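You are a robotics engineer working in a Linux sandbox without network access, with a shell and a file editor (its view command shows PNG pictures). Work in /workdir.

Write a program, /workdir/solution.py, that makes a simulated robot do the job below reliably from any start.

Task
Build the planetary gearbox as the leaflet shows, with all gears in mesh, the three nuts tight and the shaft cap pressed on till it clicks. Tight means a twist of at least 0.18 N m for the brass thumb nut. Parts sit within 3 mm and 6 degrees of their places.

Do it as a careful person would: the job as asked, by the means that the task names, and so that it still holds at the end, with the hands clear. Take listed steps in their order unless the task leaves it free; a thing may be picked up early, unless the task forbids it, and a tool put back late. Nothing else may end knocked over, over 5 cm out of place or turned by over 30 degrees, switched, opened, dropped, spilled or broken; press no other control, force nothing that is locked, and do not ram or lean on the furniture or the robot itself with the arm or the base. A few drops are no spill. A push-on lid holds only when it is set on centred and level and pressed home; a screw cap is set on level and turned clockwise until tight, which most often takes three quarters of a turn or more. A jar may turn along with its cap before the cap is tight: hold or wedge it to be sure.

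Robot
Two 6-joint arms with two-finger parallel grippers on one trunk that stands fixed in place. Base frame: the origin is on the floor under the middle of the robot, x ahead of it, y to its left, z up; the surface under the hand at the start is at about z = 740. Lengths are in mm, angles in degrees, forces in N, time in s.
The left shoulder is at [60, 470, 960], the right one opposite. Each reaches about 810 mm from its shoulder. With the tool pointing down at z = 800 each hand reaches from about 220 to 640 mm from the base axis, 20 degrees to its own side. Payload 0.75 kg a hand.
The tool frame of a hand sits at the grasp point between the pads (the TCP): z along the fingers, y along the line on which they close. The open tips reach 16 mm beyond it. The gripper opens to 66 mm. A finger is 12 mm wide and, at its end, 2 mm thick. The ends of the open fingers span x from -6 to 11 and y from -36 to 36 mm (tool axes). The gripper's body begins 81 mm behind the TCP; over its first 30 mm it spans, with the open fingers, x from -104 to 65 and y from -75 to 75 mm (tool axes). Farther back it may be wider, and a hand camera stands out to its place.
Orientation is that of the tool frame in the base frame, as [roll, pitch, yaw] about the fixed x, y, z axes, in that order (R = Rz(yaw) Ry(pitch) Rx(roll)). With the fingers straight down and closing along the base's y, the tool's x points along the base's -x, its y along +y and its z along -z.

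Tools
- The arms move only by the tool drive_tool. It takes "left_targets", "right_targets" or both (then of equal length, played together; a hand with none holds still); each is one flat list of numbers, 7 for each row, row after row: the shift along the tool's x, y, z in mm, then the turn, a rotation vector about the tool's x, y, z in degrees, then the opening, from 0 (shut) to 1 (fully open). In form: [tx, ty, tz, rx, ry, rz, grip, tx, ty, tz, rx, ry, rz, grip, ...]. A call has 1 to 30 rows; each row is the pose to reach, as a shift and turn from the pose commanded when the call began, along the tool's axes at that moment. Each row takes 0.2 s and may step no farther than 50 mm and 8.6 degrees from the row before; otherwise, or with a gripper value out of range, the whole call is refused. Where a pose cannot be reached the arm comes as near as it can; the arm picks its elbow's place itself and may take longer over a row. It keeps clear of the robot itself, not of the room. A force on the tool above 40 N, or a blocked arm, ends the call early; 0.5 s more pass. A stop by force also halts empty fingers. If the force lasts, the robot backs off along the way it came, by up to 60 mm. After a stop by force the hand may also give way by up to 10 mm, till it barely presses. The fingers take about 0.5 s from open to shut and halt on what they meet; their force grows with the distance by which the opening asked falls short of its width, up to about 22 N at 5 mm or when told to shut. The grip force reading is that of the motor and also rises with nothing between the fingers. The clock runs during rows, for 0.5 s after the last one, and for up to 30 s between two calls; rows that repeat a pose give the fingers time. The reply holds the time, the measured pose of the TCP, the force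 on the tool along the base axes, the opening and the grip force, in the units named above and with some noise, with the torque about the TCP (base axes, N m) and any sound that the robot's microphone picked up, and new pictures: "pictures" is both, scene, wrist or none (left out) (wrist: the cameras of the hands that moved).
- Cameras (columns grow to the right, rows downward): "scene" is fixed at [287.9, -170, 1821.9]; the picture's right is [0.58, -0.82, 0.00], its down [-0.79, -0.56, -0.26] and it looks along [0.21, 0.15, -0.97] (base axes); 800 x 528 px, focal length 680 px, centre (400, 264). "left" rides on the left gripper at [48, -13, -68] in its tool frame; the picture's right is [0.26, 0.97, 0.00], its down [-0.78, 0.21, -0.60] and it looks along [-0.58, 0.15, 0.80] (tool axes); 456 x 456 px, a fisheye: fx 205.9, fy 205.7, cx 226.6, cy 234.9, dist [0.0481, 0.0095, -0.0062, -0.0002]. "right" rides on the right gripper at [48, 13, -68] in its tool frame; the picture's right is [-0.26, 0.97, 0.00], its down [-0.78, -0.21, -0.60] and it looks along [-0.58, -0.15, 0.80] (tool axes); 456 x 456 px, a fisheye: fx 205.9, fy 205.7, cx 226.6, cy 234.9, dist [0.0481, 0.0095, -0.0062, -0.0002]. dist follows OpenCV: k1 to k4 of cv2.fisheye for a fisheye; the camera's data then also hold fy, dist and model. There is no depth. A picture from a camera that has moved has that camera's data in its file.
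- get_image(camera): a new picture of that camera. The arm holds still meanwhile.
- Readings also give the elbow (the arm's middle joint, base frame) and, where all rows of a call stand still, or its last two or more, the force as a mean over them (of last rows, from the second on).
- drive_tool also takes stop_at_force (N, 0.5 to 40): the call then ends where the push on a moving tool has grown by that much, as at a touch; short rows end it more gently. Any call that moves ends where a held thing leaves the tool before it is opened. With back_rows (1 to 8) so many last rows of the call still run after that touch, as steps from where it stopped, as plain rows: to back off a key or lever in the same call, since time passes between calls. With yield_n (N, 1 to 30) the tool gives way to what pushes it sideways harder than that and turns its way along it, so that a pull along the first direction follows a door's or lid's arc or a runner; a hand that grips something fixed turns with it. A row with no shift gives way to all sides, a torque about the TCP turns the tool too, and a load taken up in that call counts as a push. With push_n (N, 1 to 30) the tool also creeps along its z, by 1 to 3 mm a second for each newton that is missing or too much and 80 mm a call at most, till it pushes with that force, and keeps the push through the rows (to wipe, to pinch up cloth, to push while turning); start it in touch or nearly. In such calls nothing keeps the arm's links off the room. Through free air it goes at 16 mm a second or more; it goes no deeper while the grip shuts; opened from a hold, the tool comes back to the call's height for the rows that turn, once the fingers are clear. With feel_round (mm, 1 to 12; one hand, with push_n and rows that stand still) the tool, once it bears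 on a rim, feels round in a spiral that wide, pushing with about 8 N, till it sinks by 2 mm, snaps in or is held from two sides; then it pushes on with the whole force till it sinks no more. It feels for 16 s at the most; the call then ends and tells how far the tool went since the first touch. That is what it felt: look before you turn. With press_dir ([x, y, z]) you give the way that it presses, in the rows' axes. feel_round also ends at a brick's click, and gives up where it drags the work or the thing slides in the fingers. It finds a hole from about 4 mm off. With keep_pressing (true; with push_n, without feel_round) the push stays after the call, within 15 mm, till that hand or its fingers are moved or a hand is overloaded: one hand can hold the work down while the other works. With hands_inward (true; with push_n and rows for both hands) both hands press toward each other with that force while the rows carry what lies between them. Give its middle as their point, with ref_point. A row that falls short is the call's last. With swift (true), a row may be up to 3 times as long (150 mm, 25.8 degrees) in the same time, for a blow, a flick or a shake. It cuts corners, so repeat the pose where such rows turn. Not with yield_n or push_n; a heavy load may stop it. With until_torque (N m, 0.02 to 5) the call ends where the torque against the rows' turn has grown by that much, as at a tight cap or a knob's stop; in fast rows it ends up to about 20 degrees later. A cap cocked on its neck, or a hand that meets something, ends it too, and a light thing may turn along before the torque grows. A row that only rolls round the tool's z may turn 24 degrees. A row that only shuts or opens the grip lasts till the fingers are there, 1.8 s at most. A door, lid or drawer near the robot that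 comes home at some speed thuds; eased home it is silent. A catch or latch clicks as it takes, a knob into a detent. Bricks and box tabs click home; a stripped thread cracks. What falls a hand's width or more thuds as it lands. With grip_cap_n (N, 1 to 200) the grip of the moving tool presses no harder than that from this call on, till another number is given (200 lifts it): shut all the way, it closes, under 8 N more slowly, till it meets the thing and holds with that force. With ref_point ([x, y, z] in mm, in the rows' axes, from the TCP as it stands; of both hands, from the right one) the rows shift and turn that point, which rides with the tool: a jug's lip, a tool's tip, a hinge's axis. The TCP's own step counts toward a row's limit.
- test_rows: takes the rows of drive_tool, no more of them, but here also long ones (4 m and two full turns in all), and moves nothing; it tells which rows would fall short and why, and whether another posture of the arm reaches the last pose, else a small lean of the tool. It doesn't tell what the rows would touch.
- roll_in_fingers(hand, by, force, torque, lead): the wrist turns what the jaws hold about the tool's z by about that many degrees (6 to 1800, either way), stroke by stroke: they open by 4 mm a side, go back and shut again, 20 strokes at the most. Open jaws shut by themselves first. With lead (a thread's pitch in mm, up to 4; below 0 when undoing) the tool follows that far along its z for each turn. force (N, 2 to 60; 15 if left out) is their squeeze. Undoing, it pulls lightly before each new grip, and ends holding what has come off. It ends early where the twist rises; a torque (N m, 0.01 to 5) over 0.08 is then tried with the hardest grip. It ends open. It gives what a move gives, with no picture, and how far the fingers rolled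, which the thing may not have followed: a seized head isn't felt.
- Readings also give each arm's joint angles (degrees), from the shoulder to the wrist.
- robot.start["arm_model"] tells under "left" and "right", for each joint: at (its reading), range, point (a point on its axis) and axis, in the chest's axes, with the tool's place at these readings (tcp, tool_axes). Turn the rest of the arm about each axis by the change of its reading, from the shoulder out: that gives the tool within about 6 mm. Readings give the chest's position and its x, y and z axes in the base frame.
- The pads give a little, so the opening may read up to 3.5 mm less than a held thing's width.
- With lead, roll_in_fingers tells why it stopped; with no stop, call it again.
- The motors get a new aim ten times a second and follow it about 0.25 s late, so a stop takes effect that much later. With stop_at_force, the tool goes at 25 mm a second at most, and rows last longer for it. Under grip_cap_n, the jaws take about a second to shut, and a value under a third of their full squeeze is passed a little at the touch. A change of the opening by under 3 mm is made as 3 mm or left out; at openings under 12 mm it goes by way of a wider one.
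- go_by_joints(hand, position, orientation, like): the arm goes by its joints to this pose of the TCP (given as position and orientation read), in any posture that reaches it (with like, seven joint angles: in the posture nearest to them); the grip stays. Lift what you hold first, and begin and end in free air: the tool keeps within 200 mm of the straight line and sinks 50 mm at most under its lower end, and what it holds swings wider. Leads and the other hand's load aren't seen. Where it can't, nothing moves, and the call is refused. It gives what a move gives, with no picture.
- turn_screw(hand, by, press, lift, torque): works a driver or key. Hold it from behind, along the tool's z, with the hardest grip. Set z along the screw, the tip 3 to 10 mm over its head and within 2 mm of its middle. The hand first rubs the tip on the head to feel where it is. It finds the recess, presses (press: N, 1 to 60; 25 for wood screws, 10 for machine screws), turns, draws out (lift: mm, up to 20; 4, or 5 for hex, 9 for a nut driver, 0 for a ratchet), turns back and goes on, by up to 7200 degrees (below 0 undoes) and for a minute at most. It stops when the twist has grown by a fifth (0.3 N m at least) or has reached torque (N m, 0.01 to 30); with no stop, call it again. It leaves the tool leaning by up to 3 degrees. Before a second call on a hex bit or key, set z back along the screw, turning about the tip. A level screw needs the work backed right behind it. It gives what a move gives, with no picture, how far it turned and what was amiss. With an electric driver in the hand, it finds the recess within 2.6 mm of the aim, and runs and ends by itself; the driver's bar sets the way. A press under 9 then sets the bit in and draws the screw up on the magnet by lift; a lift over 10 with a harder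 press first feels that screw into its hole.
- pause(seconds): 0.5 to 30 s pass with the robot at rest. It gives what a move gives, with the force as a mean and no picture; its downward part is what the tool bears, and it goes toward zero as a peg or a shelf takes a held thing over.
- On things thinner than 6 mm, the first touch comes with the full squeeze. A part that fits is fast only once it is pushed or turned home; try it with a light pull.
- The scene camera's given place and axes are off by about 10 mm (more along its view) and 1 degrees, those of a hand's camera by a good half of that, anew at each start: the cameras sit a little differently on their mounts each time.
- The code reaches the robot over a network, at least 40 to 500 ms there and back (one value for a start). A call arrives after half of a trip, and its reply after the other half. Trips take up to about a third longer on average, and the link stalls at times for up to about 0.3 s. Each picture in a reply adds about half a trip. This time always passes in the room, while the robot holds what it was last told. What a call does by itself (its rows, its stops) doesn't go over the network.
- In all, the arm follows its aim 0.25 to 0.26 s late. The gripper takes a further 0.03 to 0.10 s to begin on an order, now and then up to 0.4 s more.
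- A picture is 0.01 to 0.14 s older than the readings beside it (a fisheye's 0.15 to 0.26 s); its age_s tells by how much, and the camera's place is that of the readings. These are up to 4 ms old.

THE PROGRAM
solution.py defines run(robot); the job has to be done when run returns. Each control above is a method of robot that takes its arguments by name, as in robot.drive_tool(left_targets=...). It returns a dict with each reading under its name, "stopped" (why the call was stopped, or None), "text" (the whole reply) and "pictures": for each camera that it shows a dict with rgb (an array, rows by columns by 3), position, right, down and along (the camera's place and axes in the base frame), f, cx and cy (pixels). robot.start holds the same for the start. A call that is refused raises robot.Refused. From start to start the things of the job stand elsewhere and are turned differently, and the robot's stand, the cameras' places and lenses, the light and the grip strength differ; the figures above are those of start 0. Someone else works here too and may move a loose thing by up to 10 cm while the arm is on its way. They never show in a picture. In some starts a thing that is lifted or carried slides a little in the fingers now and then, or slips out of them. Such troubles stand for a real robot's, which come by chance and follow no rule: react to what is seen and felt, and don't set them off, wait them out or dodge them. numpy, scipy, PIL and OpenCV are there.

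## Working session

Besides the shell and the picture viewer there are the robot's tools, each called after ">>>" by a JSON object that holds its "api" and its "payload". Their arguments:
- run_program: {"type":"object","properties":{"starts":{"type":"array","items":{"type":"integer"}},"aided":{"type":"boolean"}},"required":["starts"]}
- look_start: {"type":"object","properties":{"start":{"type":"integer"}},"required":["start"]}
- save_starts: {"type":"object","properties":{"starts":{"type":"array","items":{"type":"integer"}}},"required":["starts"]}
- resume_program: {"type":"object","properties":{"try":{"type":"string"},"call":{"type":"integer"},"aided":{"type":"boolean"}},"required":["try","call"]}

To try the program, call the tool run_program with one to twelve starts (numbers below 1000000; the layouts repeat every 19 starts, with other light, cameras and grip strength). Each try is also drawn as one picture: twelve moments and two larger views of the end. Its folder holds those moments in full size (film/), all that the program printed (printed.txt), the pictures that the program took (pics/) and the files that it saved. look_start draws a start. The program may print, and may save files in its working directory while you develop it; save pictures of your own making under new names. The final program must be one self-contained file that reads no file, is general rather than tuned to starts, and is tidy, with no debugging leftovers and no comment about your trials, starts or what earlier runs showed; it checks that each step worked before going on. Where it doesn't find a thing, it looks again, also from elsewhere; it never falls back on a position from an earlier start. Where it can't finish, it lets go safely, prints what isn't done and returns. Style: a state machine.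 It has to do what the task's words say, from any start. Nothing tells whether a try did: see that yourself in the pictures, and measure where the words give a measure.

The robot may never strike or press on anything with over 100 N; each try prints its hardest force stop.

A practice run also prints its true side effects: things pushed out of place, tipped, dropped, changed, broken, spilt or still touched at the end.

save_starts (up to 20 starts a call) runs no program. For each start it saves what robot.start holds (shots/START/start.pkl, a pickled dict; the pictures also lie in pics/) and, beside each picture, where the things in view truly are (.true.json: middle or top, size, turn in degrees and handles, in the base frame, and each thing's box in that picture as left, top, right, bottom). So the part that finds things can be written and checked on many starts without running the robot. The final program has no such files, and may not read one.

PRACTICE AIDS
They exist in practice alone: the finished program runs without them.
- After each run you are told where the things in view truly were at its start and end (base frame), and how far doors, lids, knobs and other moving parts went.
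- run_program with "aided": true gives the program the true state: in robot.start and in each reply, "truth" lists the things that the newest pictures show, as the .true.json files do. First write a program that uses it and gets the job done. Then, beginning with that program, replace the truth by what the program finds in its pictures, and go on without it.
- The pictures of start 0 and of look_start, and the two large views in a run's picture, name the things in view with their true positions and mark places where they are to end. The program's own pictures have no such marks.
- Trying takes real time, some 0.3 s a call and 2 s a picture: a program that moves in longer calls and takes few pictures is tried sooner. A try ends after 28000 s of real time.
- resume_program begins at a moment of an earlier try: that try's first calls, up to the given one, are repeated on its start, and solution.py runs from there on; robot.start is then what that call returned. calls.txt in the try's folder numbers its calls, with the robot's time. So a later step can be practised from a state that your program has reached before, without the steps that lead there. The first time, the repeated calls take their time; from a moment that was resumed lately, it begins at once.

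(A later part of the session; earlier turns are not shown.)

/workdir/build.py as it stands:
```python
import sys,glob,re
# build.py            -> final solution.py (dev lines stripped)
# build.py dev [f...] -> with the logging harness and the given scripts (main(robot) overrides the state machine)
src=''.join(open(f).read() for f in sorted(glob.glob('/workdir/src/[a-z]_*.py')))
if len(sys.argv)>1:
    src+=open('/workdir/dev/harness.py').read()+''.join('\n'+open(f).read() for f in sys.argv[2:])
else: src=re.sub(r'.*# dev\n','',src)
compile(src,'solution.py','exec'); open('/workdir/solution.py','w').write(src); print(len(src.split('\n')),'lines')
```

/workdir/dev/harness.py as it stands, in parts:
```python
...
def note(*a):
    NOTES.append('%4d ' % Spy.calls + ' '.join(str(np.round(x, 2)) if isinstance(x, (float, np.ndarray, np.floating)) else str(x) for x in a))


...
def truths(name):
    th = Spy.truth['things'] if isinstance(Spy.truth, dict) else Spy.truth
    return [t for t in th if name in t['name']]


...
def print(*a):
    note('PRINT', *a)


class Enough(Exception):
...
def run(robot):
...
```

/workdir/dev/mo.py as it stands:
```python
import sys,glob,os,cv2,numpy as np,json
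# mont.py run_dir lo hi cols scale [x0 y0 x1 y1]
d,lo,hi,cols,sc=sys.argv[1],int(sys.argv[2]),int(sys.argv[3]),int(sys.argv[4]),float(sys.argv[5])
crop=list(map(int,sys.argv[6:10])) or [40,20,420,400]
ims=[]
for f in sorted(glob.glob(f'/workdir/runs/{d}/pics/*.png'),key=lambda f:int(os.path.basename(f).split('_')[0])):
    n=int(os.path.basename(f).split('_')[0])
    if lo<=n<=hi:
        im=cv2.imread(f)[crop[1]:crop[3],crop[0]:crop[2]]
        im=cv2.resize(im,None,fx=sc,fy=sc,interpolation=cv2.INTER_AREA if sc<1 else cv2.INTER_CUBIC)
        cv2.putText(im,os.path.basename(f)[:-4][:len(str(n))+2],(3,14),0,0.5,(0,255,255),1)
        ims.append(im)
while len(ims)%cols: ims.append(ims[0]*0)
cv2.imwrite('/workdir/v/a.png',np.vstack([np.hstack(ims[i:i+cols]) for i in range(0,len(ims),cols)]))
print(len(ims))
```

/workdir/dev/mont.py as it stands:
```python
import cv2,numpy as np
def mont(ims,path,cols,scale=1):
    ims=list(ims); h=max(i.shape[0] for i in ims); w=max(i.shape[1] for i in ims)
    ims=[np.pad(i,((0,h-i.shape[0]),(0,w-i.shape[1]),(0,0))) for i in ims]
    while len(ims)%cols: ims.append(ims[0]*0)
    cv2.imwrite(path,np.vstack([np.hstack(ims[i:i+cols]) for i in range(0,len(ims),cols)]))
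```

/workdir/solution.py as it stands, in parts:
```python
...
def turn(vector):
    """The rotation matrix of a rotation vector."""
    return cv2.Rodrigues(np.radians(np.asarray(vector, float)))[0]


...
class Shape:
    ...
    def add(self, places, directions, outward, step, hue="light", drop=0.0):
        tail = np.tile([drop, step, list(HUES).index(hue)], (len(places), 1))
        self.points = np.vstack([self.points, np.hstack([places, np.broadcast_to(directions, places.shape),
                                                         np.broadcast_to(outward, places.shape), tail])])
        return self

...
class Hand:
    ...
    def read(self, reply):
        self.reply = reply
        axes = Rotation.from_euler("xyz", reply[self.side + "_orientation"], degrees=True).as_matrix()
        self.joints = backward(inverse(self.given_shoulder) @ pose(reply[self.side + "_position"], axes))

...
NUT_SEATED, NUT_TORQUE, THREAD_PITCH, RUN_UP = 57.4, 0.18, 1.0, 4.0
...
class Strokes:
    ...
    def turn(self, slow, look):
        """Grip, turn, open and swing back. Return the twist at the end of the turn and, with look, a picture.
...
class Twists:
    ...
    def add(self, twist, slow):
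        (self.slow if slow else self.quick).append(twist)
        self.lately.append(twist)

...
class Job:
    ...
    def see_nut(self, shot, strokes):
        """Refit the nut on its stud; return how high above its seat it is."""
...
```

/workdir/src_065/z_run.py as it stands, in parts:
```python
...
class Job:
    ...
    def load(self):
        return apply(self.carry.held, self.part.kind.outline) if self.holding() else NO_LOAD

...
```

```bash
cd /workdir; python3 - <<'E'
import glob,json,os,numpy as np
for s in (1025,1027,1028,1034):
    out=[];prev=None
    for f in sorted(glob.glob(f'runs/065_start{s}/pics/*.json'),key=lambda f:int(os.path.basename(f).split('_')[0])):
        j=json.load(open(f)); n=os.path.basename(f)[:-5]; p=np.array(j['position'])
        if prev is not None and np.linalg.norm(p-prev)<14 and out: out[-1][1]=n; out[-1][2]+=1
        else: out.append([n,n,1,p.round()])
        prev=p
    print(s,[(a,b,c,d.tolist()) for a,b,c,d in out if c>5])
E
```

```text
1025 [('702_left', '854_left', 22, [565.0, 90.0, 940.0]), ('895_left', '1104_left', 29, [446.0, 28.0, 935.0]), ('1173_right', '1365_right', 29, [570.0, -71.0, 942.0])]
1027 [('675_left', '857_left', 25, [611.0, 107.0, 937.0]), ('906_left', '1100_left', 29, [496.0, 30.0, 933.0]), ('1218_right', '1410_right', 29, [613.0, -80.0, 919.0])]
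1028 [('704_left', '832_left', 19, [569.0, 90.0, 908.0]), ('887_left', '1064_left', 26, [449.0, 28.0, 922.0]), ('1104_right', '1261_right', 23, [566.0, -68.0, 937.0])]
1034 [('650_left', '779_left', 19, [569.0, 100.0, 908.0]), ('861_left', '985_left', 19, [445.0, 33.0, 906.0]), ('1031_right', '1184_right', 21, [545.0, -70.0, 934.0])]
```

```bash
cd /workdir; python3 dev/mo.py 065_start1027 950 1100 6 1.5 140 120 310 290
```

```text
24
```

View /workdir/v/a.png

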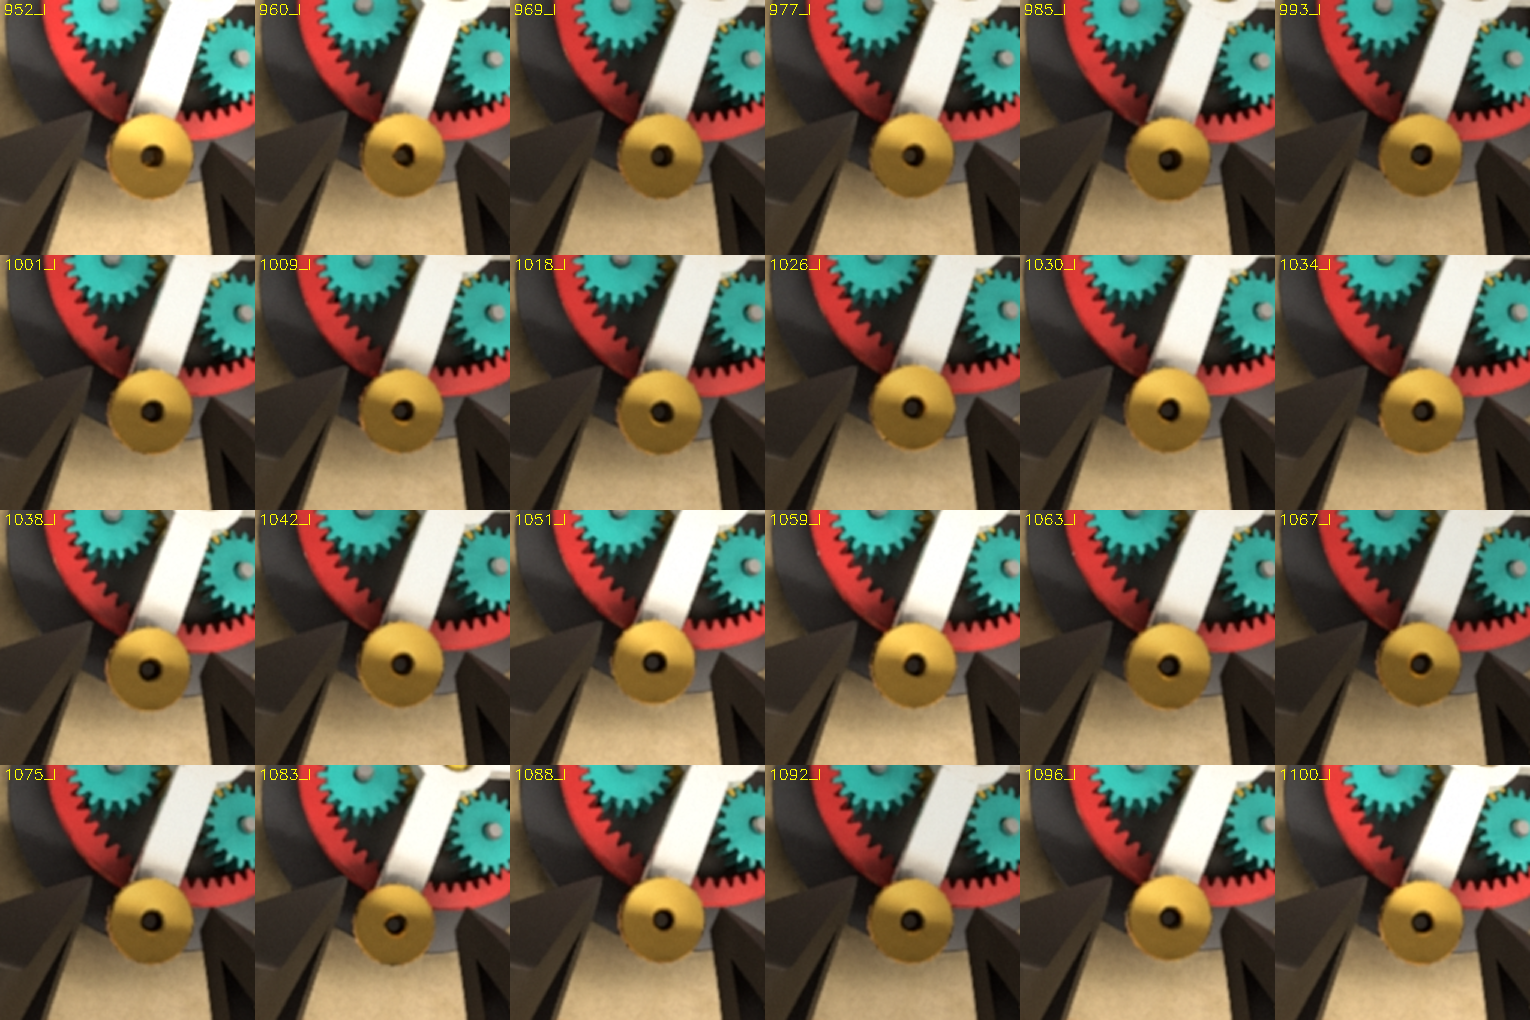

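```bash
cd /workdir; cat > dev/x66.py <<'E'
MAX_SETBACKS = 4
STOP_AT = 16
def main(robot):
    job = Job(robot)
    job.step = 12
    real_check, real_advance, real_choose = Job.check, Job.advance, Job.choose
    def check(self):
        try:
            return real_check(self)
        except IndexError:
            if self.step == 12:
                real_advance(self)
            return self.choose
    def choose(self):
        if self.step == 13:
            self.step = 14
        return real_choose(self)
    check.__name__, choose.__name__ = 'check', 'choose'
    Job.check, Job.choose = check, choose
    def nut_yaw():
        n = [t for t in truths('nut') if t['centre'][2] > 800]; c = truths('cover')
        return (n[0]['yaw'] - c[0]['yaw'], c[0]['yaw'], n[0]['centre'][2]) if n and c else None
    def run_down(self, strokes):
        rise, twists = strokes.seen[2] - NUT_SEATED, self.twists
        note('  TEST start', nut_yaw(), strokes.lean, self.hand.side)
        for count in range(84):
            slow = twists.stalled and rise < 2.5
            twist, shot = strokes.turn(slow, look=count % (2 if slow or count > 44 else 4) == 1)
            twists.add(twist, slow)
            if shot:
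                rise = self.see_nut(shot, strokes)
            note('  TEST', count, 'slow' if slow else 'quick', round(twist - np.median(twists.quick), 2), nut_yaw() if shot else '')
            if twists.enough:
                break
        note('  TEST end', twists.tight, len(twists.slow))
        raise Enough()
    Job.run_down = run_down
    try:
        job.run(job.calibrate)
    except Enough:
        pass
    raise SystemError('experiment only')
E
grep -n "Enough" -B3 -A6 dev/harness.py | tail -50; python3 build.py dev dev/x66.py; python3 -c "import ast;ast.parse(open('/workdir/solution.py').read())"; grep -n "def truths" -A6 solution.py
```

```text
101-    note('PRINT', *a)
102-
103-
104:class Enough(Exception):
105-    pass
106-
107-
108-def dev_hook(job, state):
109-    name = state.__name__
110-    if name in ('choose', 'tighten', 'press_cap', 'search', 'finish', 'survey', 'hover', 'check', 'locate'):
--
112-        flush()
113-    if name == 'choose' and job.step >= STOP_AT or job.setbacks > MAX_SETBACKS:
114-        checkpoint(f'{Spy.calls}_end_{name}', job)
115:        raise Enough()
116-
117-
118-def flush():
119-    open('notes.txt', 'w').write('\n'.join(NOTES) + '\n')
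120-
121-
--
128-    t0 = time.time()
129-    try:
130-        main(Spy(robot))
131:    except Enough:
132-        pass
133-    except Exception:
134-        NOTES.append(traceback.format_exc())
135-        _print(traceback.format_exc()[-600:])
136-    for e in LOG:
137-        if 'shot' in e:
2628 lines
2533:def truths(name):
2534-    th = Spy.truth['things'] if isinstance(Spy.truth, dict) else Spy.truth
2535-    return [t for t in th if name in t['name']]
2536-
2537-
2538-STOP_AT = 99
2539-MAX_SETBACKS = 99
```

```bash
cd /workdir; cat >> solution.py <<'E'

_run = run
def run(robot):
    _run(robot)
    raise RuntimeError('experiment only, not a finished program')
E
sed -i "s/    raise SystemError('experiment only')//" solution.py; python3 -c "import ast;ast.parse(open('/workdir/solution.py').read())"; sed -n 120,150p dev/harness.py
```

```text
def main(robot):
    job = Job(robot)
    job.run(job.calibrate)


def run(robot):
    t0 = time.time()
    try:
        main(Spy(robot))
    except Enough:
        pass
    except Exception:
        NOTES.append(traceback.format_exc())
        _print(traceback.format_exc()[-600:])
    for e in LOG:
        if 'shot' in e:
            settle_entry(e)
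    pickle.dump(LOG, open('log.pkl', 'wb'))
    open('notes.txt', 'w').write('\n'.join(NOTES) + '\n')
    _print([l for l in NOTES if '==' in l][-1:], sum('!!' in l for l in NOTES), 'setbacks', 'calls', Spy.calls, 'real', round(time.time() - t0), 'cpu', round(time.process_time()))
```

>>> {"api": "run_program", "payload": {"starts": [1025,1027,1028,1009,1017,1023], "aided": true}}

```text
start 1025: the program crashed; ended at 679 s after 281 calls; force stops 0; side effects: gearbox base is still touched; picture: runs/066_start1025/film.png
truly, at the start (base frame, mm): steel dowel middle [430.0, 150.0, 763.0], turned -90.0 degrees; planet gear middle [336.0, 163.0, 747.0], turned 88.0 degrees; steel dowel middle [488.0, 150.0, 763.0], turned -90.0 degrees; planet gear middle [440.0, 320.0, 759.0], turned -90.0 degrees; steel dowel middle [546.0, 150.0, 763.0], turned -90.0 degrees; planet gear middle [440.0, 245.0, 759.0], turned -90.0 degrees; blue bearing middle [510.0, 400.0, 757.0], turned -90.0 degrees; blue bearing middle [510.0, 340.0, 757.0], turned -90.0 degrees; blue bearing middle [510.0, 280.0, 757.0], turned -90.0 degrees; blue bearing middle [510.0, 220.0, 757.0], turned -90.0 degrees; sun gear middle [640.0, 210.0, 780.0], turned -90.0 degrees; ring gear middle [701.0, 361.0, 756.0], turned -8.0 degrees; three-armed cover middle [601.0, -320.0, 761.0], turned -90.0 degrees; hand crank middle [701.0, -109.0, 765.0], turned -92.0 degrees; brass thumb nut middle [435.0, -140.0, 758.0], turned -90.0 degrees; brass thumb nut middle [435.0, -205.0, 758.0], turned -90.0 degrees
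truly, at the end (base frame, mm): steel dowel middle [430.0, 150.0, 763.0], turned -90.0 degrees; planet gear middle [336.0, 163.0, 747.0], turned 88.0 degrees; steel dowel middle [488.0, 150.0, 763.0], turned -90.0 degrees; planet gear middle [440.0, 320.0, 759.0], turned -90.0 degrees; steel dowel middle [546.0, 150.0, 763.0], turned -90.0 degrees; planet gear middle [440.0, 245.0, 759.0], turned -90.0 degrees; blue bearing middle [510.0, 400.0, 757.0], turned -90.0 degrees; blue bearing middle [510.0, 340.0, 757.0], turned -90.0 degrees; blue bearing middle [510.0, 280.0, 757.0], turned -90.0 degrees; blue bearing middle [510.0, 220.0, 757.0], turned -90.0 degrees; sun gear middle [640.0, 210.0, 780.0], turned -90.0 degrees; ring gear middle [703.0, 362.0, 756.0], turned -7.0 degrees; three-armed cover middle [506.0, 11.0, 797.0], turned -92.0 degrees; hand crank middle [701.0, -110.0, 765.0], turned -92.0 degrees; brass thumb nut middle [451.0, 13.0, 809.0], turned -98.0 degrees; brass thumb nut middle [435.0, -205.0, 758.0], turned -90.0 degrees
[' 110 == tighten 14 right t 228.8'] 0 setbacks calls 281 real 868 cpu 24
Traceback (most recent call last):
  File "solution.py", line 2632, in run
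    raise RuntimeError('experiment only, not a finished program')
RuntimeError: experiment only, not a finished program

start 1027: the program crashed; ended at 844 s after 312 calls; force stops 0; side effects: gearbox base is still touched; picture: runs/066_start1027/film.png
truly, at the start (base frame, mm): planet gear middle [490.0, 395.0, 759.0], turned -90.0 degrees; steel dowel middle [538.0, 150.0, 763.0], turned -90.0 degrees; planet gear middle [490.0, 320.0, 759.0], turned -90.0 degrees; planet gear middle [416.0, 164.0, 751.0], turned -126.0 degrees; blue bearing middle [560.0, 400.0, 757.0], turned -90.0 degrees; blue bearing middle [560.0, 340.0, 757.0], turned -90.0 degrees; blue bearing middle [560.0, 280.0, 757.0], turned -90.0 degrees; blue bearing middle [560.0, 220.0, 757.0], turned -90.0 degrees; sun gear middle [690.0, 210.0, 780.0], turned -90.0 degrees; ring gear middle [753.0, 345.0, 757.0], turned -35.0 degrees; three-armed cover middle [651.0, -320.0, 761.0], turned -90.0 degrees; hand crank middle [685.0, -159.0, 765.0], turned -90.0 degrees; brass thumb nut middle [485.0, -140.0, 758.0], turned -90.0 degrees; brass thumb nut middle [485.0, -205.0, 758.0], turned -90.0 degrees; brass thumb nut middle [418.0, -399.0, 747.0], turned 77.0 degrees; shaft cap middle [425.0, -312.0, 751.0], turned -105.0 degrees
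truly, at the end (base frame, mm): steel dowel middle [480.0, 151.0, 763.0], turned -90.0 degrees; planet gear middle [490.0, 396.0, 759.0], turned -90.0 degrees; steel dowel middle [538.0, 151.0, 763.0], turned -90.0 degrees; planet gear middle [490.0, 321.0, 759.0], turned -90.0 degrees; steel dowel middle [596.0, 151.0, 763.0], turned -90.0 degrees; planet gear middle [409.0, 164.0, 747.0], turned -126.0 degrees; blue bearing middle [560.0, 401.0, 757.0], turned -90.0 degrees; blue bearing middle [560.0, 341.0, 757.0], turned -90.0 degrees; blue bearing middle [560.0, 281.0, 757.0], turned -90.0 degrees; blue bearing middle [560.0, 221.0, 757.0], turned -90.0 degrees; sun gear middle [690.0, 211.0, 780.0], turned -90.0 degrees; ring gear middle [753.0, 346.0, 757.0], turned -35.0 degrees; three-armed cover middle [528.0, -1.0, 797.0], turned -87.0 degrees; hand crank middle [685.0, -158.0, 765.0], turned -90.0 degrees; brass thumb nut middle [472.0, -5.0, 809.0], turned -80.0 degrees; brass thumb nut middle [485.0, -204.0, 758.0], turned -90.0 degrees
[' 161 == tighten 14 right t 381.9'] 3 setbacks calls 312 real 860 cpu 30
Traceback (most recent call last):
  File "solution.py", line 2632, in run
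    raise RuntimeError('experiment only, not a finished program')
RuntimeError: experiment only, not a finished program

start 1028: the program crashed; ended at 688 s after 263 calls; force stops 0; side effects: gearbox base is still touched; picture: runs/066_start1028/film.png
truly, at the start (base frame, mm): steel dowel middle [430.0, 150.0, 763.0], turned -90.0 degrees; planet gear middle [440.0, 395.0, 759.0], turned -90.0 degrees; steel dowel middle [488.0, 150.0, 763.0], turned -90.0 degrees; planet gear middle [440.0, 320.0, 759.0], turned -90.0 degrees; steel dowel middle [546.0, 150.0, 763.0], turned -90.0 degrees; planet gear middle [333.0, 127.0, 747.0], turned -137.0 degrees; blue bearing middle [510.0, 400.0, 757.0], turned -90.0 degrees; blue bearing middle [510.0, 340.0, 757.0], turned -90.0 degrees; blue bearing middle [510.0, 280.0, 757.0], turned -90.0 degrees; blue bearing middle [510.0, 220.0, 757.0], turned -90.0 degrees; sun gear middle [640.0, 210.0, 780.0], turned -90.0 degrees; ring gear middle [712.0, 366.0, 755.0], turned 27.0 degrees; three-armed cover middle [601.0, -320.0, 761.0], turned -90.0 degrees; hand crank middle [681.0, -61.0, 765.0], turned -88.0 degrees; brass thumb nut middle [435.0, -140.0, 758.0], turned -90.0 degrees; brass thumb nut middle [435.0, -205.0, 758.0], turned -90.0 degrees
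truly, at the end (base frame, mm): steel dowel middle [430.0, 149.0, 763.0], turned -90.0 degrees; planet gear middle [440.0, 394.0, 759.0], turned -90.0 degrees; steel dowel middle [488.0, 149.0, 763.0], turned -90.0 degrees; planet gear middle [440.0, 319.0, 759.0], turned -90.0 degrees; steel dowel middle [546.0, 149.0, 763.0], turned -90.0 degrees; planet gear middle [333.0, 127.0, 747.0], turned -137.0 degrees; blue bearing middle [510.0, 399.0, 757.0], turned -90.0 degrees; blue bearing middle [510.0, 339.0, 757.0], turned -90.0 degrees; blue bearing middle [510.0, 279.0, 757.0], turned -90.0 degrees; blue bearing middle [510.0, 219.0, 757.0], turned -90.0 degrees; sun gear middle [640.0, 209.0, 780.0], turned -90.0 degrees; ring gear middle [712.0, 366.0, 755.0], turned 28.0 degrees; three-armed cover middle [506.0, 9.0, 797.0], turned -91.0 degrees; hand crank middle [681.0, -62.0, 765.0], turned -88.0 degrees; brass thumb nut middle [450.0, 10.0, 809.0], turned -100.0 degrees; brass thumb nut middle [435.0, -206.0, 758.0], turned -90.0 degrees
[' 113 == tighten 14 right t 265.6'] 0 setbacks calls 263 real 866 cpu 25
Traceback (most recent call last):
  File "solution.py", line 2632, in run
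    raise RuntimeError('experiment only, not a finished program')
RuntimeError: experiment only, not a finished program

start 1009: the program crashed; ended at 661 s after 260 calls; force stops 0; side effects: gearbox base is still touched; picture: runs/066_start1009/film.png
truly, at the start (base frame, mm): steel dowel middle [430.0, 150.0, 763.0], turned -90.0 degrees; planet gear middle [440.0, 395.0, 759.0], turned -90.0 degrees; steel dowel middle [488.0, 150.0, 763.0], turned -90.0 degrees; planet gear middle [440.0, 320.0, 759.0], turned -90.0 degrees; steel dowel middle [546.0, 150.0, 763.0], turned -90.0 degrees; planet gear middle [333.0, 127.0, 747.0], turned -137.0 degrees; blue bearing middle [510.0, 400.0, 757.0], turned -90.0 degrees; blue bearing middle [510.0, 340.0, 757.0], turned -90.0 degrees; blue bearing middle [510.0, 280.0, 757.0], turned -90.0 degrees; blue bearing middle [510.0, 220.0, 757.0], turned -90.0 degrees; sun gear middle [640.0, 210.0, 780.0], turned -90.0 degrees; ring gear middle [712.0, 366.0, 755.0], turned 27.0 degrees; three-armed cover middle [601.0, -320.0, 761.0], turned -90.0 degrees; hand crank middle [681.0, -61.0, 765.0], turned -88.0 degrees; brass thumb nut middle [435.0, -140.0, 758.0], turned -90.0 degrees; brass thumb nut middle [435.0, -205.0, 758.0], turned -90.0 degrees
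truly, at the end (base frame, mm): steel dowel middle [430.0, 150.0, 763.0], turned -90.0 degrees; planet gear middle [440.0, 395.0, 759.0], turned -90.0 degrees; steel dowel middle [488.0, 150.0, 763.0], turned -90.0 degrees; planet gear middle [440.0, 320.0, 759.0], turned -90.0 degrees; steel dowel middle [546.0, 150.0, 763.0], turned -90.0 degrees; blue bearing middle [510.0, 400.0, 757.0], turned -90.0 degrees; blue bearing middle [510.0, 340.0, 757.0], turned -90.0 degrees; blue bearing middle [510.0, 280.0, 757.0], turned -90.0 degrees; blue bearing middle [510.0, 220.0, 757.0], turned -90.0 degrees; sun gear middle [640.0, 210.0, 780.0], turned -90.0 degrees; ring gear middle [712.0, 366.0, 755.0], turned 28.0 degrees; three-armed cover middle [505.0, 11.0, 797.0], turned -92.0 degrees; hand crank middle [680.0, -62.0, 765.0], turned -88.0 degrees; brass thumb nut middle [449.0, 13.0, 809.0], turned -98.0 degrees; brass thumb nut middle [435.0, -205.0, 758.0], turned -90.0 degrees; brass thumb nut middle [408.0, -344.0, 755.0], turned 0.0 degrees
[' 113 == tighten 14 right t 250.9'] 0 setbacks calls 260 real 832 cpu 24
Traceback (most recent call last):
  File "solution.py", line 2632, in run
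    raise RuntimeError('experiment only, not a finished program')
RuntimeError: experiment only, not a finished program

start 1017: the program crashed; ended at 761 s after 299 calls; force stops 0; side effects: gearbox base is still touched; picture: runs/066_start1017/film.png
truly, at the start (base frame, mm): steel dowel middle [430.0, 150.0, 763.0], turned -90.0 degrees; planet gear middle [449.0, 360.0, 755.0], turned -165.0 degrees; steel dowel middle [488.0, 150.0, 763.0], turned -90.0 degrees; planet gear middle [461.0, 292.0, 755.0], turned -21.0 degrees; steel dowel middle [546.0, 150.0, 763.0], turned -90.0 degrees; planet gear middle [346.0, 174.0, 747.0], turned -55.0 degrees; blue bearing middle [510.0, 400.0, 757.0], turned -90.0 degrees; blue bearing middle [510.0, 340.0, 757.0], turned -90.0 degrees; blue bearing middle [510.0, 280.0, 757.0], turned -90.0 degrees; blue bearing middle [510.0, 220.0, 757.0], turned -90.0 degrees; sun gear middle [640.0, 210.0, 780.0], turned -90.0 degrees; ring gear middle [686.0, 402.0, 755.0], turned -163.0 degrees; three-armed cover middle [601.0, -320.0, 761.0], turned -90.0 degrees; hand crank middle [635.0, -159.0, 765.0], turned -90.0 degrees; brass thumb nut middle [435.0, -140.0, 758.0], turned -90.0 degrees; brass thumb nut middle [435.0, -205.0, 758.0], turned -90.0 degrees
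truly, at the end (base frame, mm): steel dowel middle [430.0, 150.0, 763.0], turned -90.0 degrees; planet gear middle [449.0, 360.0, 755.0], turned -166.0 degrees; steel dowel middle [488.0, 150.0, 763.0], turned -90.0 degrees; planet gear middle [461.0, 292.0, 755.0], turned -21.0 degrees; steel dowel middle [546.0, 150.0, 763.0], turned -90.0 degrees; planet gear middle [346.0, 174.0, 747.0], turned -55.0 degrees; blue bearing middle [510.0, 400.0, 757.0], turned -90.0 degrees; blue bearing middle [510.0, 340.0, 757.0], turned -90.0 degrees; blue bearing middle [510.0, 280.0, 757.0], turned -90.0 degrees; blue bearing middle [510.0, 220.0, 757.0], turned -90.0 degrees; sun gear middle [640.0, 210.0, 780.0], turned -90.0 degrees; ring gear middle [686.0, 402.0, 755.0], turned -162.0 degrees; three-armed cover middle [505.0, 12.0, 797.0], turned -92.0 degrees; hand crank middle [635.0, -159.0, 765.0], turned -90.0 degrees; brass thumb nut middle [450.0, 14.0, 809.0], turned -91.0 degrees; brass thumb nut middle [435.0, -205.0, 758.0], turned -90.0 degrees
[' 132 == tighten 14 right t 292.4'] 0 setbacks calls 299 real 950 cpu 23
Traceback (most recent call last):
  File "solution.py", line 2632, in run
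    raise RuntimeError('experiment only, not a finished program')
RuntimeError: experiment only, not a finished program

start 1023: the program crashed; ended at 952 s after 442 calls; force stops 0; side effects: gearbox base is still touched; picture: runs/066_start1023/film.png
truly, at the start (base frame, mm): steel dowel middle [430.0, 250.0, 763.0], turned -90.0 degrees; planet gear middle [440.0, 495.0, 759.0], turned -90.0 degrees; steel dowel middle [488.0, 250.0, 763.0], turned -90.0 degrees; planet gear middle [440.0, 420.0, 759.0], turned -90.0 degrees; steel dowel middle [668.0, 149.0, 763.0], turned -88.0 degrees; planet gear middle [362.0, 239.0, 747.0], turned -6.0 degrees; blue bearing middle [510.0, 500.0, 757.0], turned -90.0 degrees; blue bearing middle [510.0, 440.0, 757.0], turned -90.0 degrees; blue bearing middle [510.0, 380.0, 757.0], turned -90.0 degrees; blue bearing middle [510.0, 320.0, 757.0], turned -90.0 degrees; sun gear middle [640.0, 310.0, 780.0], turned -90.0 degrees; ring gear middle [646.0, 430.0, 760.0], turned 25.0 degrees; three-armed cover middle [601.0, -220.0, 761.0], turned -90.0 degrees; hand crank middle [635.0, -59.0, 765.0], turned -90.0 degrees; brass thumb nut middle [435.0, -40.0, 758.0], turned -90.0 degrees; brass thumb nut middle [435.0, -105.0, 758.0], turned -90.0 degrees
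truly, at the end (base frame, mm): steel dowel middle [430.0, 250.0, 763.0], turned -90.0 degrees; planet gear middle [440.0, 495.0, 759.0], turned -90.0 degrees; steel dowel middle [488.0, 250.0, 763.0], turned -90.0 degrees; planet gear middle [440.0, 420.0, 759.0], turned -90.0 degrees; steel dowel middle [668.0, 149.0, 763.0], turned -88.0 degrees; planet gear middle [362.0, 239.0, 747.0], turned -6.0 degrees; blue bearing middle [510.0, 500.0, 757.0], turned -90.0 degrees; blue bearing middle [510.0, 440.0, 757.0], turned -90.0 degrees; blue bearing middle [510.0, 380.0, 757.0], turned -90.0 degrees; blue bearing middle [510.0, 320.0, 757.0], turned -90.0 degrees; sun gear middle [640.0, 310.0, 780.0], turned -90.0 degrees; ring gear middle [647.0, 429.0, 759.0], turned 25.0 degrees; three-armed cover middle [535.0, 95.0, 797.0], turned 29.0 degrees; hand crank middle [635.0, -59.0, 765.0], turned -90.0 degrees; brass thumb nut middle [450.0, 112.0, 809.0], turned -93.0 degrees; brass thumb nut middle [435.0, -105.0, 758.0], turned -90.0 degrees
[' 442 == recover 14 left t 951.5'] 5 setbacks calls 442 real 991 cpu 40
Traceback (most recent call last):
  File "solution.py", line 2632, in run
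    raise RuntimeError('experiment only, not a finished program')
RuntimeError: experiment only, not a finished program
```

```bash
cd /workdir; python3 build.py; cmp solution.py old/solution_065.py && echo clean restored; for s in 1025 1027 1028 1009 1017 1023; do echo "== $s"; grep -E "TEST start|strokes " runs/066_start$s/notes.txt | cut -c1-150; grep "TEST" runs/066_start$s/notes.txt | awk '$3>=43 || $3=="end"' | sed -E 's/^ *[0-9]+ +TEST //; s/quick/q/; s/slow/S/; s/, 809.0\)/)/; s/\.0,/,/g' | tr '\n' ';' | cut -c1-1100; echo; grep PRINT runs/066_start$s/notes.txt; done
```

```text
2400 lines
clean restored
== 1025
 110   strokes left 33 46.0 [-59.  49.  63.  34.  59.  96.] holder [ -0. -76.   0.] [ 34.  51.  72.  38.  37. 113.]
 133   TEST start (-15.0, -90.0, 815.0) 33 left
start (-15, -90, 815.0) 33 left;43 q 0.0 ;44 q -0.01 ;45 q -0.04 (224, -91.0);46 q 0.0 ;47 q -0.02 (138, -91.0);48 q 0.0 ;49 q -0.03 (55, -91.0);50 q 0.01 ;51 q 0.05 (5, -91.0);52 q 0.2 ;53 S 0.1 (4, -91.0);54 S 0.09 ;55 S 0.06 (3, -92.0);56 S 0.11 ;57 S 0.1 (1, -92.0);58 S 0.12 ;59 S 0.12 (0, -92.0);60 S 0.14 ;61 S 0.13 (-1, -92.0);62 S 0.12 ;63 S -0.03 (-2, -92.0);64 S 0.08 ;65 S 0.02 (-3, -92.0);66 q 0.15 ;67 S 0.13 (-4, -92.0);68 S 0.05 ;69 S 0.12 (-4, -92.0);70 S 0.1 ;71 S 0.05 (-5, -92.0);72 S 0.06 ;73 S 0.09 (-6, -92.0);end False 20;

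== 1027
 161   strokes right 33 46.0 [  50.   42.   77.  -13.   29. -158.] holder [-31.  63.   0.] [ -31.   53.   68.  -39.   38. -112.]
 180   TEST start (-5.0, -86.0, 815.0) 33 right
start (-5, -86, 815.0) 33 right;43 q -0.03 ;44 q 0.0 ;45 q 0.06 (256, -86, 810.0);46 q -0.02 ;47 q 0.02 (174, -86.0);48 q 0.01 ;49 q 0.01 (91, -86.0);50 q 0.0 ;51 q 0.14 (21, -86.0);52 q 0.04 ;53 q 0.05 (15, -86.0);54 S 0.14 ;55 S 0.03 (13, -86.0);56 S 0.15 ;57 S 0.07 (11, -86.0);58 S 0.15 ;59 S 0.12 (10, -86.0);60 S 0.17 ;61 S 0.17 (9, -87.0);62 S 0.16 ;63 S 0.19 (8, -87.0);64 S 0.18 ;65 S 0.19 (7, -87.0);end True 12;

 150 PRINT nut: the base is not where it was
 151 PRINT nut: stopped in row 8 (right hand): the held thing left the tool
 156 PRINT nut: the base is not where it was
== 1028
 113   strokes left 33 46.0 [-59.  50.  61.  35.  60.  99.] holder [  0. -76.   0.] [ 33.  52.  70.  36.  40. 109.]
 135   TEST start (-18.0, -90.0, 815.0) 33 left
start (-18, -90, 815.0) 33 left;43 q 0.01 ;44 q 0.02 ;45 q 0.04 (208, -91.0);46 q 0.04 ;47 q -0.01 (126, -91.0);48 q -0.03 ;49 q 0.0 (42, -91.0);50 q 0.22 ;51 q 0.09 (2, -91.0);52 S 0.15 ;53 S 0.22 (-1, -91.0);54 S 0.2 ;55 S 0.13 (-3, -91.0);56 S 0.17 ;57 S 0.13 (-5, -91.0);58 S 0.17 ;59 S 0.12 (-7, -91.0);60 S 0.16 ;61 S 0.04 (-8, -91.0);62 S 0.1 ;63 S -0.01 (-9, -91.0);end True 12;

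== 1009
 113   strokes left 33 46.0 [-59.  50.  61.  35.  60. 100.] holder [ -0. -76.   0.] [ 33.  52.  70.  36.  40. 109.]
 134   TEST start (-12.0, -90.0, 815.0) 33 left
start (-12, -90, 815.0) 33 left;43 q -0.02 ;44 q 0.01 ;45 q 0.01 (204, -91.0);46 q -0.06 ;47 q 0.01 (120, -91.0);48 q 0.0 ;49 q 0.04 (37, -91.0);50 q 0.19 ;51 S 0.17 (3, -91.0);52 S 0.13 ;53 S 0.08 (1, -91.0);54 S 0.19 ;55 S 0.1 (0, -92.0);56 S 0.24 ;57 S 0.1 (-2, -92.0);58 S 0.12 ;59 S 0.14 (-3, -92.0);60 S 0.15 ;61 S 0.07 (-5, -92.0);62 S 0.09 ;end True 12;

== 1017
 132   strokes left 33 46.0 [-60.  50.  61.  36.  60.  99.] holder [ -1. -75.   0.] [ 35.  52.  70.  35.  39. 111.]
 165   TEST start (-10.0, -91.0, 815.0) 33 left
start (-10, -91, 815.0) 33 left;43 q -0.02 ;44 q -0.01 ;45 q 0.0 (204, -91.0);46 q 0.01 ;47 q -0.04 (115, -91.0);48 q -0.03 ;49 q 0.04 (30, -91.0);50 q 0.09 ;51 q 0.13 (9, -91.0);52 S 0.0 ;53 S 0.02 (7, -91.0);54 q 0.13 ;55 q 0.06 (8, -92.0);56 q 0.21 ;57 S 0.1 (6, -92.0);58 S 0.1 ;59 S 0.04 (5, -92.0);60 S 0.11 ;61 S 0.12 (3, -92.0);62 S 0.04 ;63 S 0.15 (2, -92.0);64 S 0.13 ;65 S 0.11 (1, -92.0);66 S 0.2 ;end True 12;

== 1023
 172   strokes left 28 46.0 [-52.  37.  85.  32.  51.  93.] holder [ -0. -76.  -0.] [ 42.  60.  54.  28.  33. 137.]
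 192   TEST start (-137.0, 30.0, 815.0) 28 left
 327   strokes left 28 46.0 [-52.  38.  84.  32.  52.  91.] holder [-13. -72.   0.] [ 39.  62.  54.  52.  40. 100.]
 350   TEST start (-120.0, 29.0, 809.0) 28 left
 357   strokes left 28 46.0 [-52.  38.  84.  32.  52.  91.] holder [ -1. -74.   0.] [ 38.  64.  50.  50.  41. 102.]
 377   TEST start (-121.0, 29.0, 809.0) 28 left
 385   strokes left 28 46.0 [-52.  38.  84.  32.  52.  91.] holder [ -2. -75.   0.] [ 38.  64.  51.  50.  41. 102.]
 406   TEST start (-121.0, 29.0, 809.0) 28 left
 413   strokes left 28 46.0 [-52.  38.  84.  32.  52.  91.] holder [ -2. -75.   0.] [ 38.  64.  51.  50.  41. 102.]
 434   TEST start (-121.0, 29.0, 809.0) 28 left
start (-137, 30, 815.0) 28 left;43 q 0.0 ;44 q 0.07 ;45 q -0.03 (82, 30.0);46 q 0.04 ;47 q -0.08 (-2, 30.0);48 q -0.04 ;49 q 0.06 (-88, 30.0);50 q 0.11 ;51 q 0.2 (-116, 29.0);52 S 0.02 ;53 S 0.08 (-118, 29.0);54 S 0.05 ;55 q 0.02 (-119, 29.0);56 q 0.08 ;57 q 0.02 (-119, 29.0);58 q 0.03 ;59 q 0.05 (-119, 29.0);60 q 0.01 ;61 q 0.03 (-120, 29.0);62 q -0.02 ;63 q 0.0 (-120, 29.0);start (-120, 29.0) 28 left;start (-121, 29.0) 28 left;start (-121, 29.0) 28 left;start (-121, 29.0) 28 left;

 321 PRINT nut: stopped in row 5 (left hand): the held thing left the tool
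 351 PRINT nut: stopped in row 5 (left hand): the held thing left the tool
 379 PRINT nut: the fingers missed the nut
 407 PRINT nut: stopped in row 5 (left hand): the held thing left the tool
 442 PRINT nut: the fingers missed the nut
```

```bash
cd /workdir; grep -n "FIRST_TURN\|NUT_SEATED\|STROKE_GAP =\|RUN_UP =\|^CORNER\|LEANS =" src/*.py | head -14; grep -E " stroke | nut \[| dry |PRINT" runs/066_start1023/notes.txt | sed -n '62,135p' | cut -c1-130; grep -n "class Hold" -A22 src/*.py | head -50
```

```text
src/c_parts.py:172:CORNER = np.array([-2.0, 0.0, 16.0])
src/c_parts.py:173:LEANS = (22, 28, 33, 37, 41, 44, 47, 50)
src/e_plan.py:8:FIRST_TURN, STROKE_GAP = 36.0, 42.0
src/h_skills.py:6:NUT_SEATED, NUT_TORQUE, THREAD_PITCH, RUN_UP = 57.4, 0.18, 1.0, 4.0
src/z_run.py:25:        return FIRST_TURN * (self.seat.kind is NUT)
src/z_run.py:411:            cost, *swing = plan_strokes(hand, np.r_[part.place[:2], NUT_SEATED], work.drums(part))
src/z_run.py:432:        return strokes.seen[2] - NUT_SEATED
src/z_run.py:436:        rise, twists = strokes.seen[2] - NUT_SEATED, self.twists
 281   stroke [-0.3  0.5 -1.3] [-0.5  0.9 -1.7] 25.0 0.13 18.5 [-1.   0.4 -2.3] [-1.8 -0.6 -0.7]
 283   stroke [-0.5 -0.8 -0.8] [-0.1  0.6 -0.7] 24.8 0.03 19.3 [-0.8  0.6 -2.1] [-1.8 -0.6 -0.7]
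 284   nut [-74.77   1.22  57.74] 0.9 85
 285   stroke [ 1.3 -0.   2.1] [1.  0.  1.7] 24.7 0.1 20.3 [-1.2  0.6 -2.7] [-1.8 -0.6 -0.7]
 287   stroke [-1.6  1.2  0.5] [-1.6  1.5  0.3] 24.7 -0.02 15.9 [-0.7  0.3 -2.9] [-1.8 -0.6 -0.7]
 288   nut [-74.82   1.5   57.7 ] 0.89 84
 289   stroke [ 0.7  0.  -0.3] [ 0.8  0.2 -0.4] 24.7 0.02 19.1 [-0.9  0.2 -2.8] [-1.8 -0.6 -0.7]
 291   stroke [ 1.5  0.  -0.4] [ 1.1 -0.3 -0.6] 24.5 0.12 18.7 [-1.4  0.2 -2.7] [-1.8 -0.6 -0.7]
 292   nut [-74.85   1.57  57.59] 0.97 91
 293   stroke [-0.6  0.1  0.1] [-0.7  1.  -0.3] 24.8 0.17 17.4 [-1.2  0.2 -2.7] [-1.8 -0.6 -0.7]
 295   stroke [-0.3 -0.2 -1.5] [-1.1  1.2 -2.1] 24.8 0.26 17.5 [-1.1  0.3 -2.2] [-1.8 -0.6 -0.7]
 296   nut [-74.96   1.62  57.29] 0.88 83
 297   stroke [ 0.5  0.2 -0.1] [-1.3  1.4 -0.6] 24.7 0.08 16.8 [-1.3  0.2 -2.2] [-1.8 -0.6 -0.7]
 299   stroke [-0.2  0.1  1.6] [-1.1  1.1 -0.7] 24.7 0.14 17.1 [-1.2  0.2 -2.7] [-1.8 -0.6 -0.7]
 300   nut [-74.93   1.67  57.5 ] 0.9 85
 301   stroke [-1.1 -0.5 -0.9] [ 0.3  0.9 -1.3] 24.7 0.11 19.7 [-0.9  0.3 -2.4] [-1.8 -0.6 -0.7]
 303   stroke [0.3 0.2 1.1] [-1.   1.5  0.1] 24.7 0.08 18.9 [-1.   0.3 -2.7] [-1.8 -0.6 -0.7]
 304   nut [-74.51   1.67  57.44] 0.94 88
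 305   stroke [-0.4  0.  -0.2] [-0.1  0.9 -0.2] 24.7 0.14 19.5 [-0.9  0.2 -2.7] [-1.8 -0.6 -0.7]
 307   stroke [ 1.  -0.5  0.2] [ 0.2  0.6 -0.2] 24.7 0.08 16.7 [-1.2  0.4 -2.7] [-1.8 -0.6 -0.7]
 308   nut [-74.65   1.94  57.48] 0.91 86
 309   stroke [ 0.6  0.5 -0. ] [-0.5  1.1 -0. ] 24.7 0.09 17.3 [-1.3  0.2 -2.7] [-1.8 -0.6 -0.7]
 311   stroke [ 0.1 -1.2  0.4] [-0.2  0.6 -0.1] 24.7 0.11 17.7 [-1.4  0.6 -2.9] [-1.8 -0.6 -0.7]
 312   nut [-74.65   2.07  57.4 ] 0.93 87
 313   stroke [ 0.   1.6 -1.6] [-0.   1.1 -1.7] 24.7 0.07 18.0 [-1.4  0.1 -2.4] [-1.8 -0.6 -0.7]
 315   stroke [-1.3 -0.7 -1.1] [-0.7  1.  -1.1] 24.7 0.09 16.5 [-1.   0.3 -2. ] [-1.8 -0.6 -0.7]
 316   nut [-74.55   2.31  57.4 ] 0.93 87
 317   stroke [ 0.7 -0.5  0.4] [-0.7  1.1  0.3] 24.7 0.04 16.9 [-1.2  0.4 -2.2] [-1.8 -0.6 -0.7]
 319   stroke [-0.8 -0.6 -0.7] [-1.   1.2 -0.8] 24.7 0.06 16.9 [-0.9  0.6 -1.9] [-1.8 -0.6 -0.7]
 320   nut [-74.52   2.26  57.36] 0.96 90
 321 PRINT nut: stopped in row 5 (left hand): the held thing left the tool
 329   nut [-74.67   2.3   57.18] 1.0 94
 340   nut [-74.59   1.99  56.82] 0.94 88
 346   dry [-1.02 -1.06  2.15] [ 0.45 -0.35  0.18] [ 0.71  0.74 -1.5 ] [-0.31  0.25 -0.13]
 348   dry [ 0.64 -1.07  1.72] [0.99 0.34 0.75] [ 0.26  1.49 -2.71] [-1.01  0.01 -0.65]
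 350   dry [ 0.66 -0.53  1.33] [-0.85 -0.24  0.38] [-0.2   1.86 -3.63] [-0.42  0.17 -0.92]
 351 PRINT nut: stopped in row 5 (left hand): the held thing left the tool
 359   nut [-75.17   1.66  56.97] 0.95 89
 368   nut [-75.34   1.68  56.99] 1.0 94
 373   dry [-1.9   0.23  0.49] [-0.25  0.55  0.49] [ 1.33 -0.16 -0.34] [ 0.17 -0.38 -0.35]
 375   dry [ 2.26 -1.56  1.34] [0.35 0.45 1.63] [-0.26  0.94 -1.28] [-0.07 -0.7  -1.49]
 377   dry [ 0.82 -0.13  0.89] [ 0.27 -0.19 -1.04] [-0.83  1.03 -1.91] [-0.27 -0.56 -0.76]
 378   stroke [ 0.8 -0.1  0.9] [ 5.9 -2.   7.6] 0.0 -0.02 14.8 [-0.8  1.  -1.9] [-0.3 -0.6 -0.8]
 379 PRINT nut: the fingers missed the nut
 387   nut [-75.27   1.22  56.98] 1.0 94
 397   nut [-75.33   1.48  57.25] 1.0 94
 402   dry [2.01 0.18 3.42] [0.91 1.43 0.17] [-1.41 -0.12 -2.39] [-0.64 -1.   -0.12]
 404   dry [-1.62 -0.08 -1.57] [ 1.46  1.03 -1.36] [-0.28 -0.07 -1.3 ] [-1.66 -1.72  0.83]
 406   dry [0.07 0.83 1.3 ] [-1.09 -0.04  0.27] [-0.33 -0.64 -2.2 ] [-0.89 -1.69  0.64]
 407 PRINT nut: stopped in row 5 (left hand): the held thing left the tool
 415   nut [-75.23   1.57  57.54] 0.97 91
 424   nut [-75.14   1.6   57.42] 0.95 89
 430   dry [-0.18 -1.45 -0.04] [ 1.8  -0.29 -0.28] [0.12 1.02 0.03] [-1.26  0.21  0.19]
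 432   dry [ 1.46 -1.84  2.87] [ 0.3  -0.33  0.33] [-0.9   2.31 -1.99] [-1.47  0.44 -0.03]
 434   dry [-0.22  0.29 -0.65] [-0.52 -0.61  0.91] [-0.75  2.11 -1.53] [-1.1   0.87 -0.67]
 435   stroke [-0.2  0.3 -0.6] [ 1.   0.4 -0.7] 24.5 0.01 17.4 [-0.7  2.1 -1.5] [-1.1  0.9 -0.7]
 437   stroke [-0.9  1.5  1.2] [0.1 0.7 0.2] 24.5 0.15 20.6 [-0.5  1.7 -1.9] [-1.1  0.9 -0.7]
 438   nut [-75.01   1.8   57.46] 0.97 91
 439   stroke [-1.5 -1.  -1.3] [-0.4  1.1 -1. ] 24.7 0.03 17.4 [-0.   2.  -1.5] [-1.1  0.9 -0.7]
 441   stroke [2.3 0.4 1.2] [ 6.7 -2.4  7.7] 0.0 -0.02 18.4 [-0.7  1.9 -1.9] [-1.1  0.9 -0.7]
 442 PRINT nut: the fingers missed the nut
src/c_parts.py:177:class Hold:
src/c_parts.py-178-    """The tool's pose in the frame of a part, with the corner of the fingers a little beyond a point of it.
src/c_parts.py-179-
src/c_parts.py-180-    wobble is what it costs to seat the part in a hold that lets it pivot.
src/c_parts.py-181-    """
src/c_parts.py-182-
src/c_parts.py-183-    def __init__(self, point, azimuth, lean, width, cost=0.0, beyond=1.0, wobble=0.0):
src/c_parts.py-184-        self.point, self.azimuth, self.lean, self.width = np.array(point, float), azimuth, lean, width
src/c_parts.py-185-        self.cost, self.wobble = cost, wobble
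src/c_parts.py-186-        axes = tool_axes(azimuth, lean)
src/c_parts.py-187-        self.tool = pose(self.point + beyond * toward(azimuth) - axes @ CORNER, axes)
src/c_parts.py-188-
src/c_parts.py-189-
src/c_parts.py-190-def holds(point, width, azimuths=ALL_ROUND, leans=LEANS, cost=lambda azimuth: 0.0, **options):
src/c_parts.py-191-    return [Hold(point, azimuth, lean, width, cost(azimuth), **options) for azimuth in azimuths for lean in leans]
src/c_parts.py-192-
src/c_parts.py-193-
src/c_parts.py-194-class Kind:
src/c_parts.py-195-    """A sort of part: how far it reaches below its frame, and after what turn it looks the same (0: any)."""
src/c_parts.py-196-
src/c_parts.py-197-    def __init__(self, name, shape, depth, period, ways):
src/c_parts.py-198-        self.name, self.shape, self.depth, self.period, self.holds = name, shape, depth, period, ways
src/c_parts.py-199-        self.tools = np.array([hold.tool for hold in ways])
```

```bash
cd /workdir; python3 dev/mo.py 066_start1023 280 445 6 1.5 140 120 310 290
```

```text
24
```

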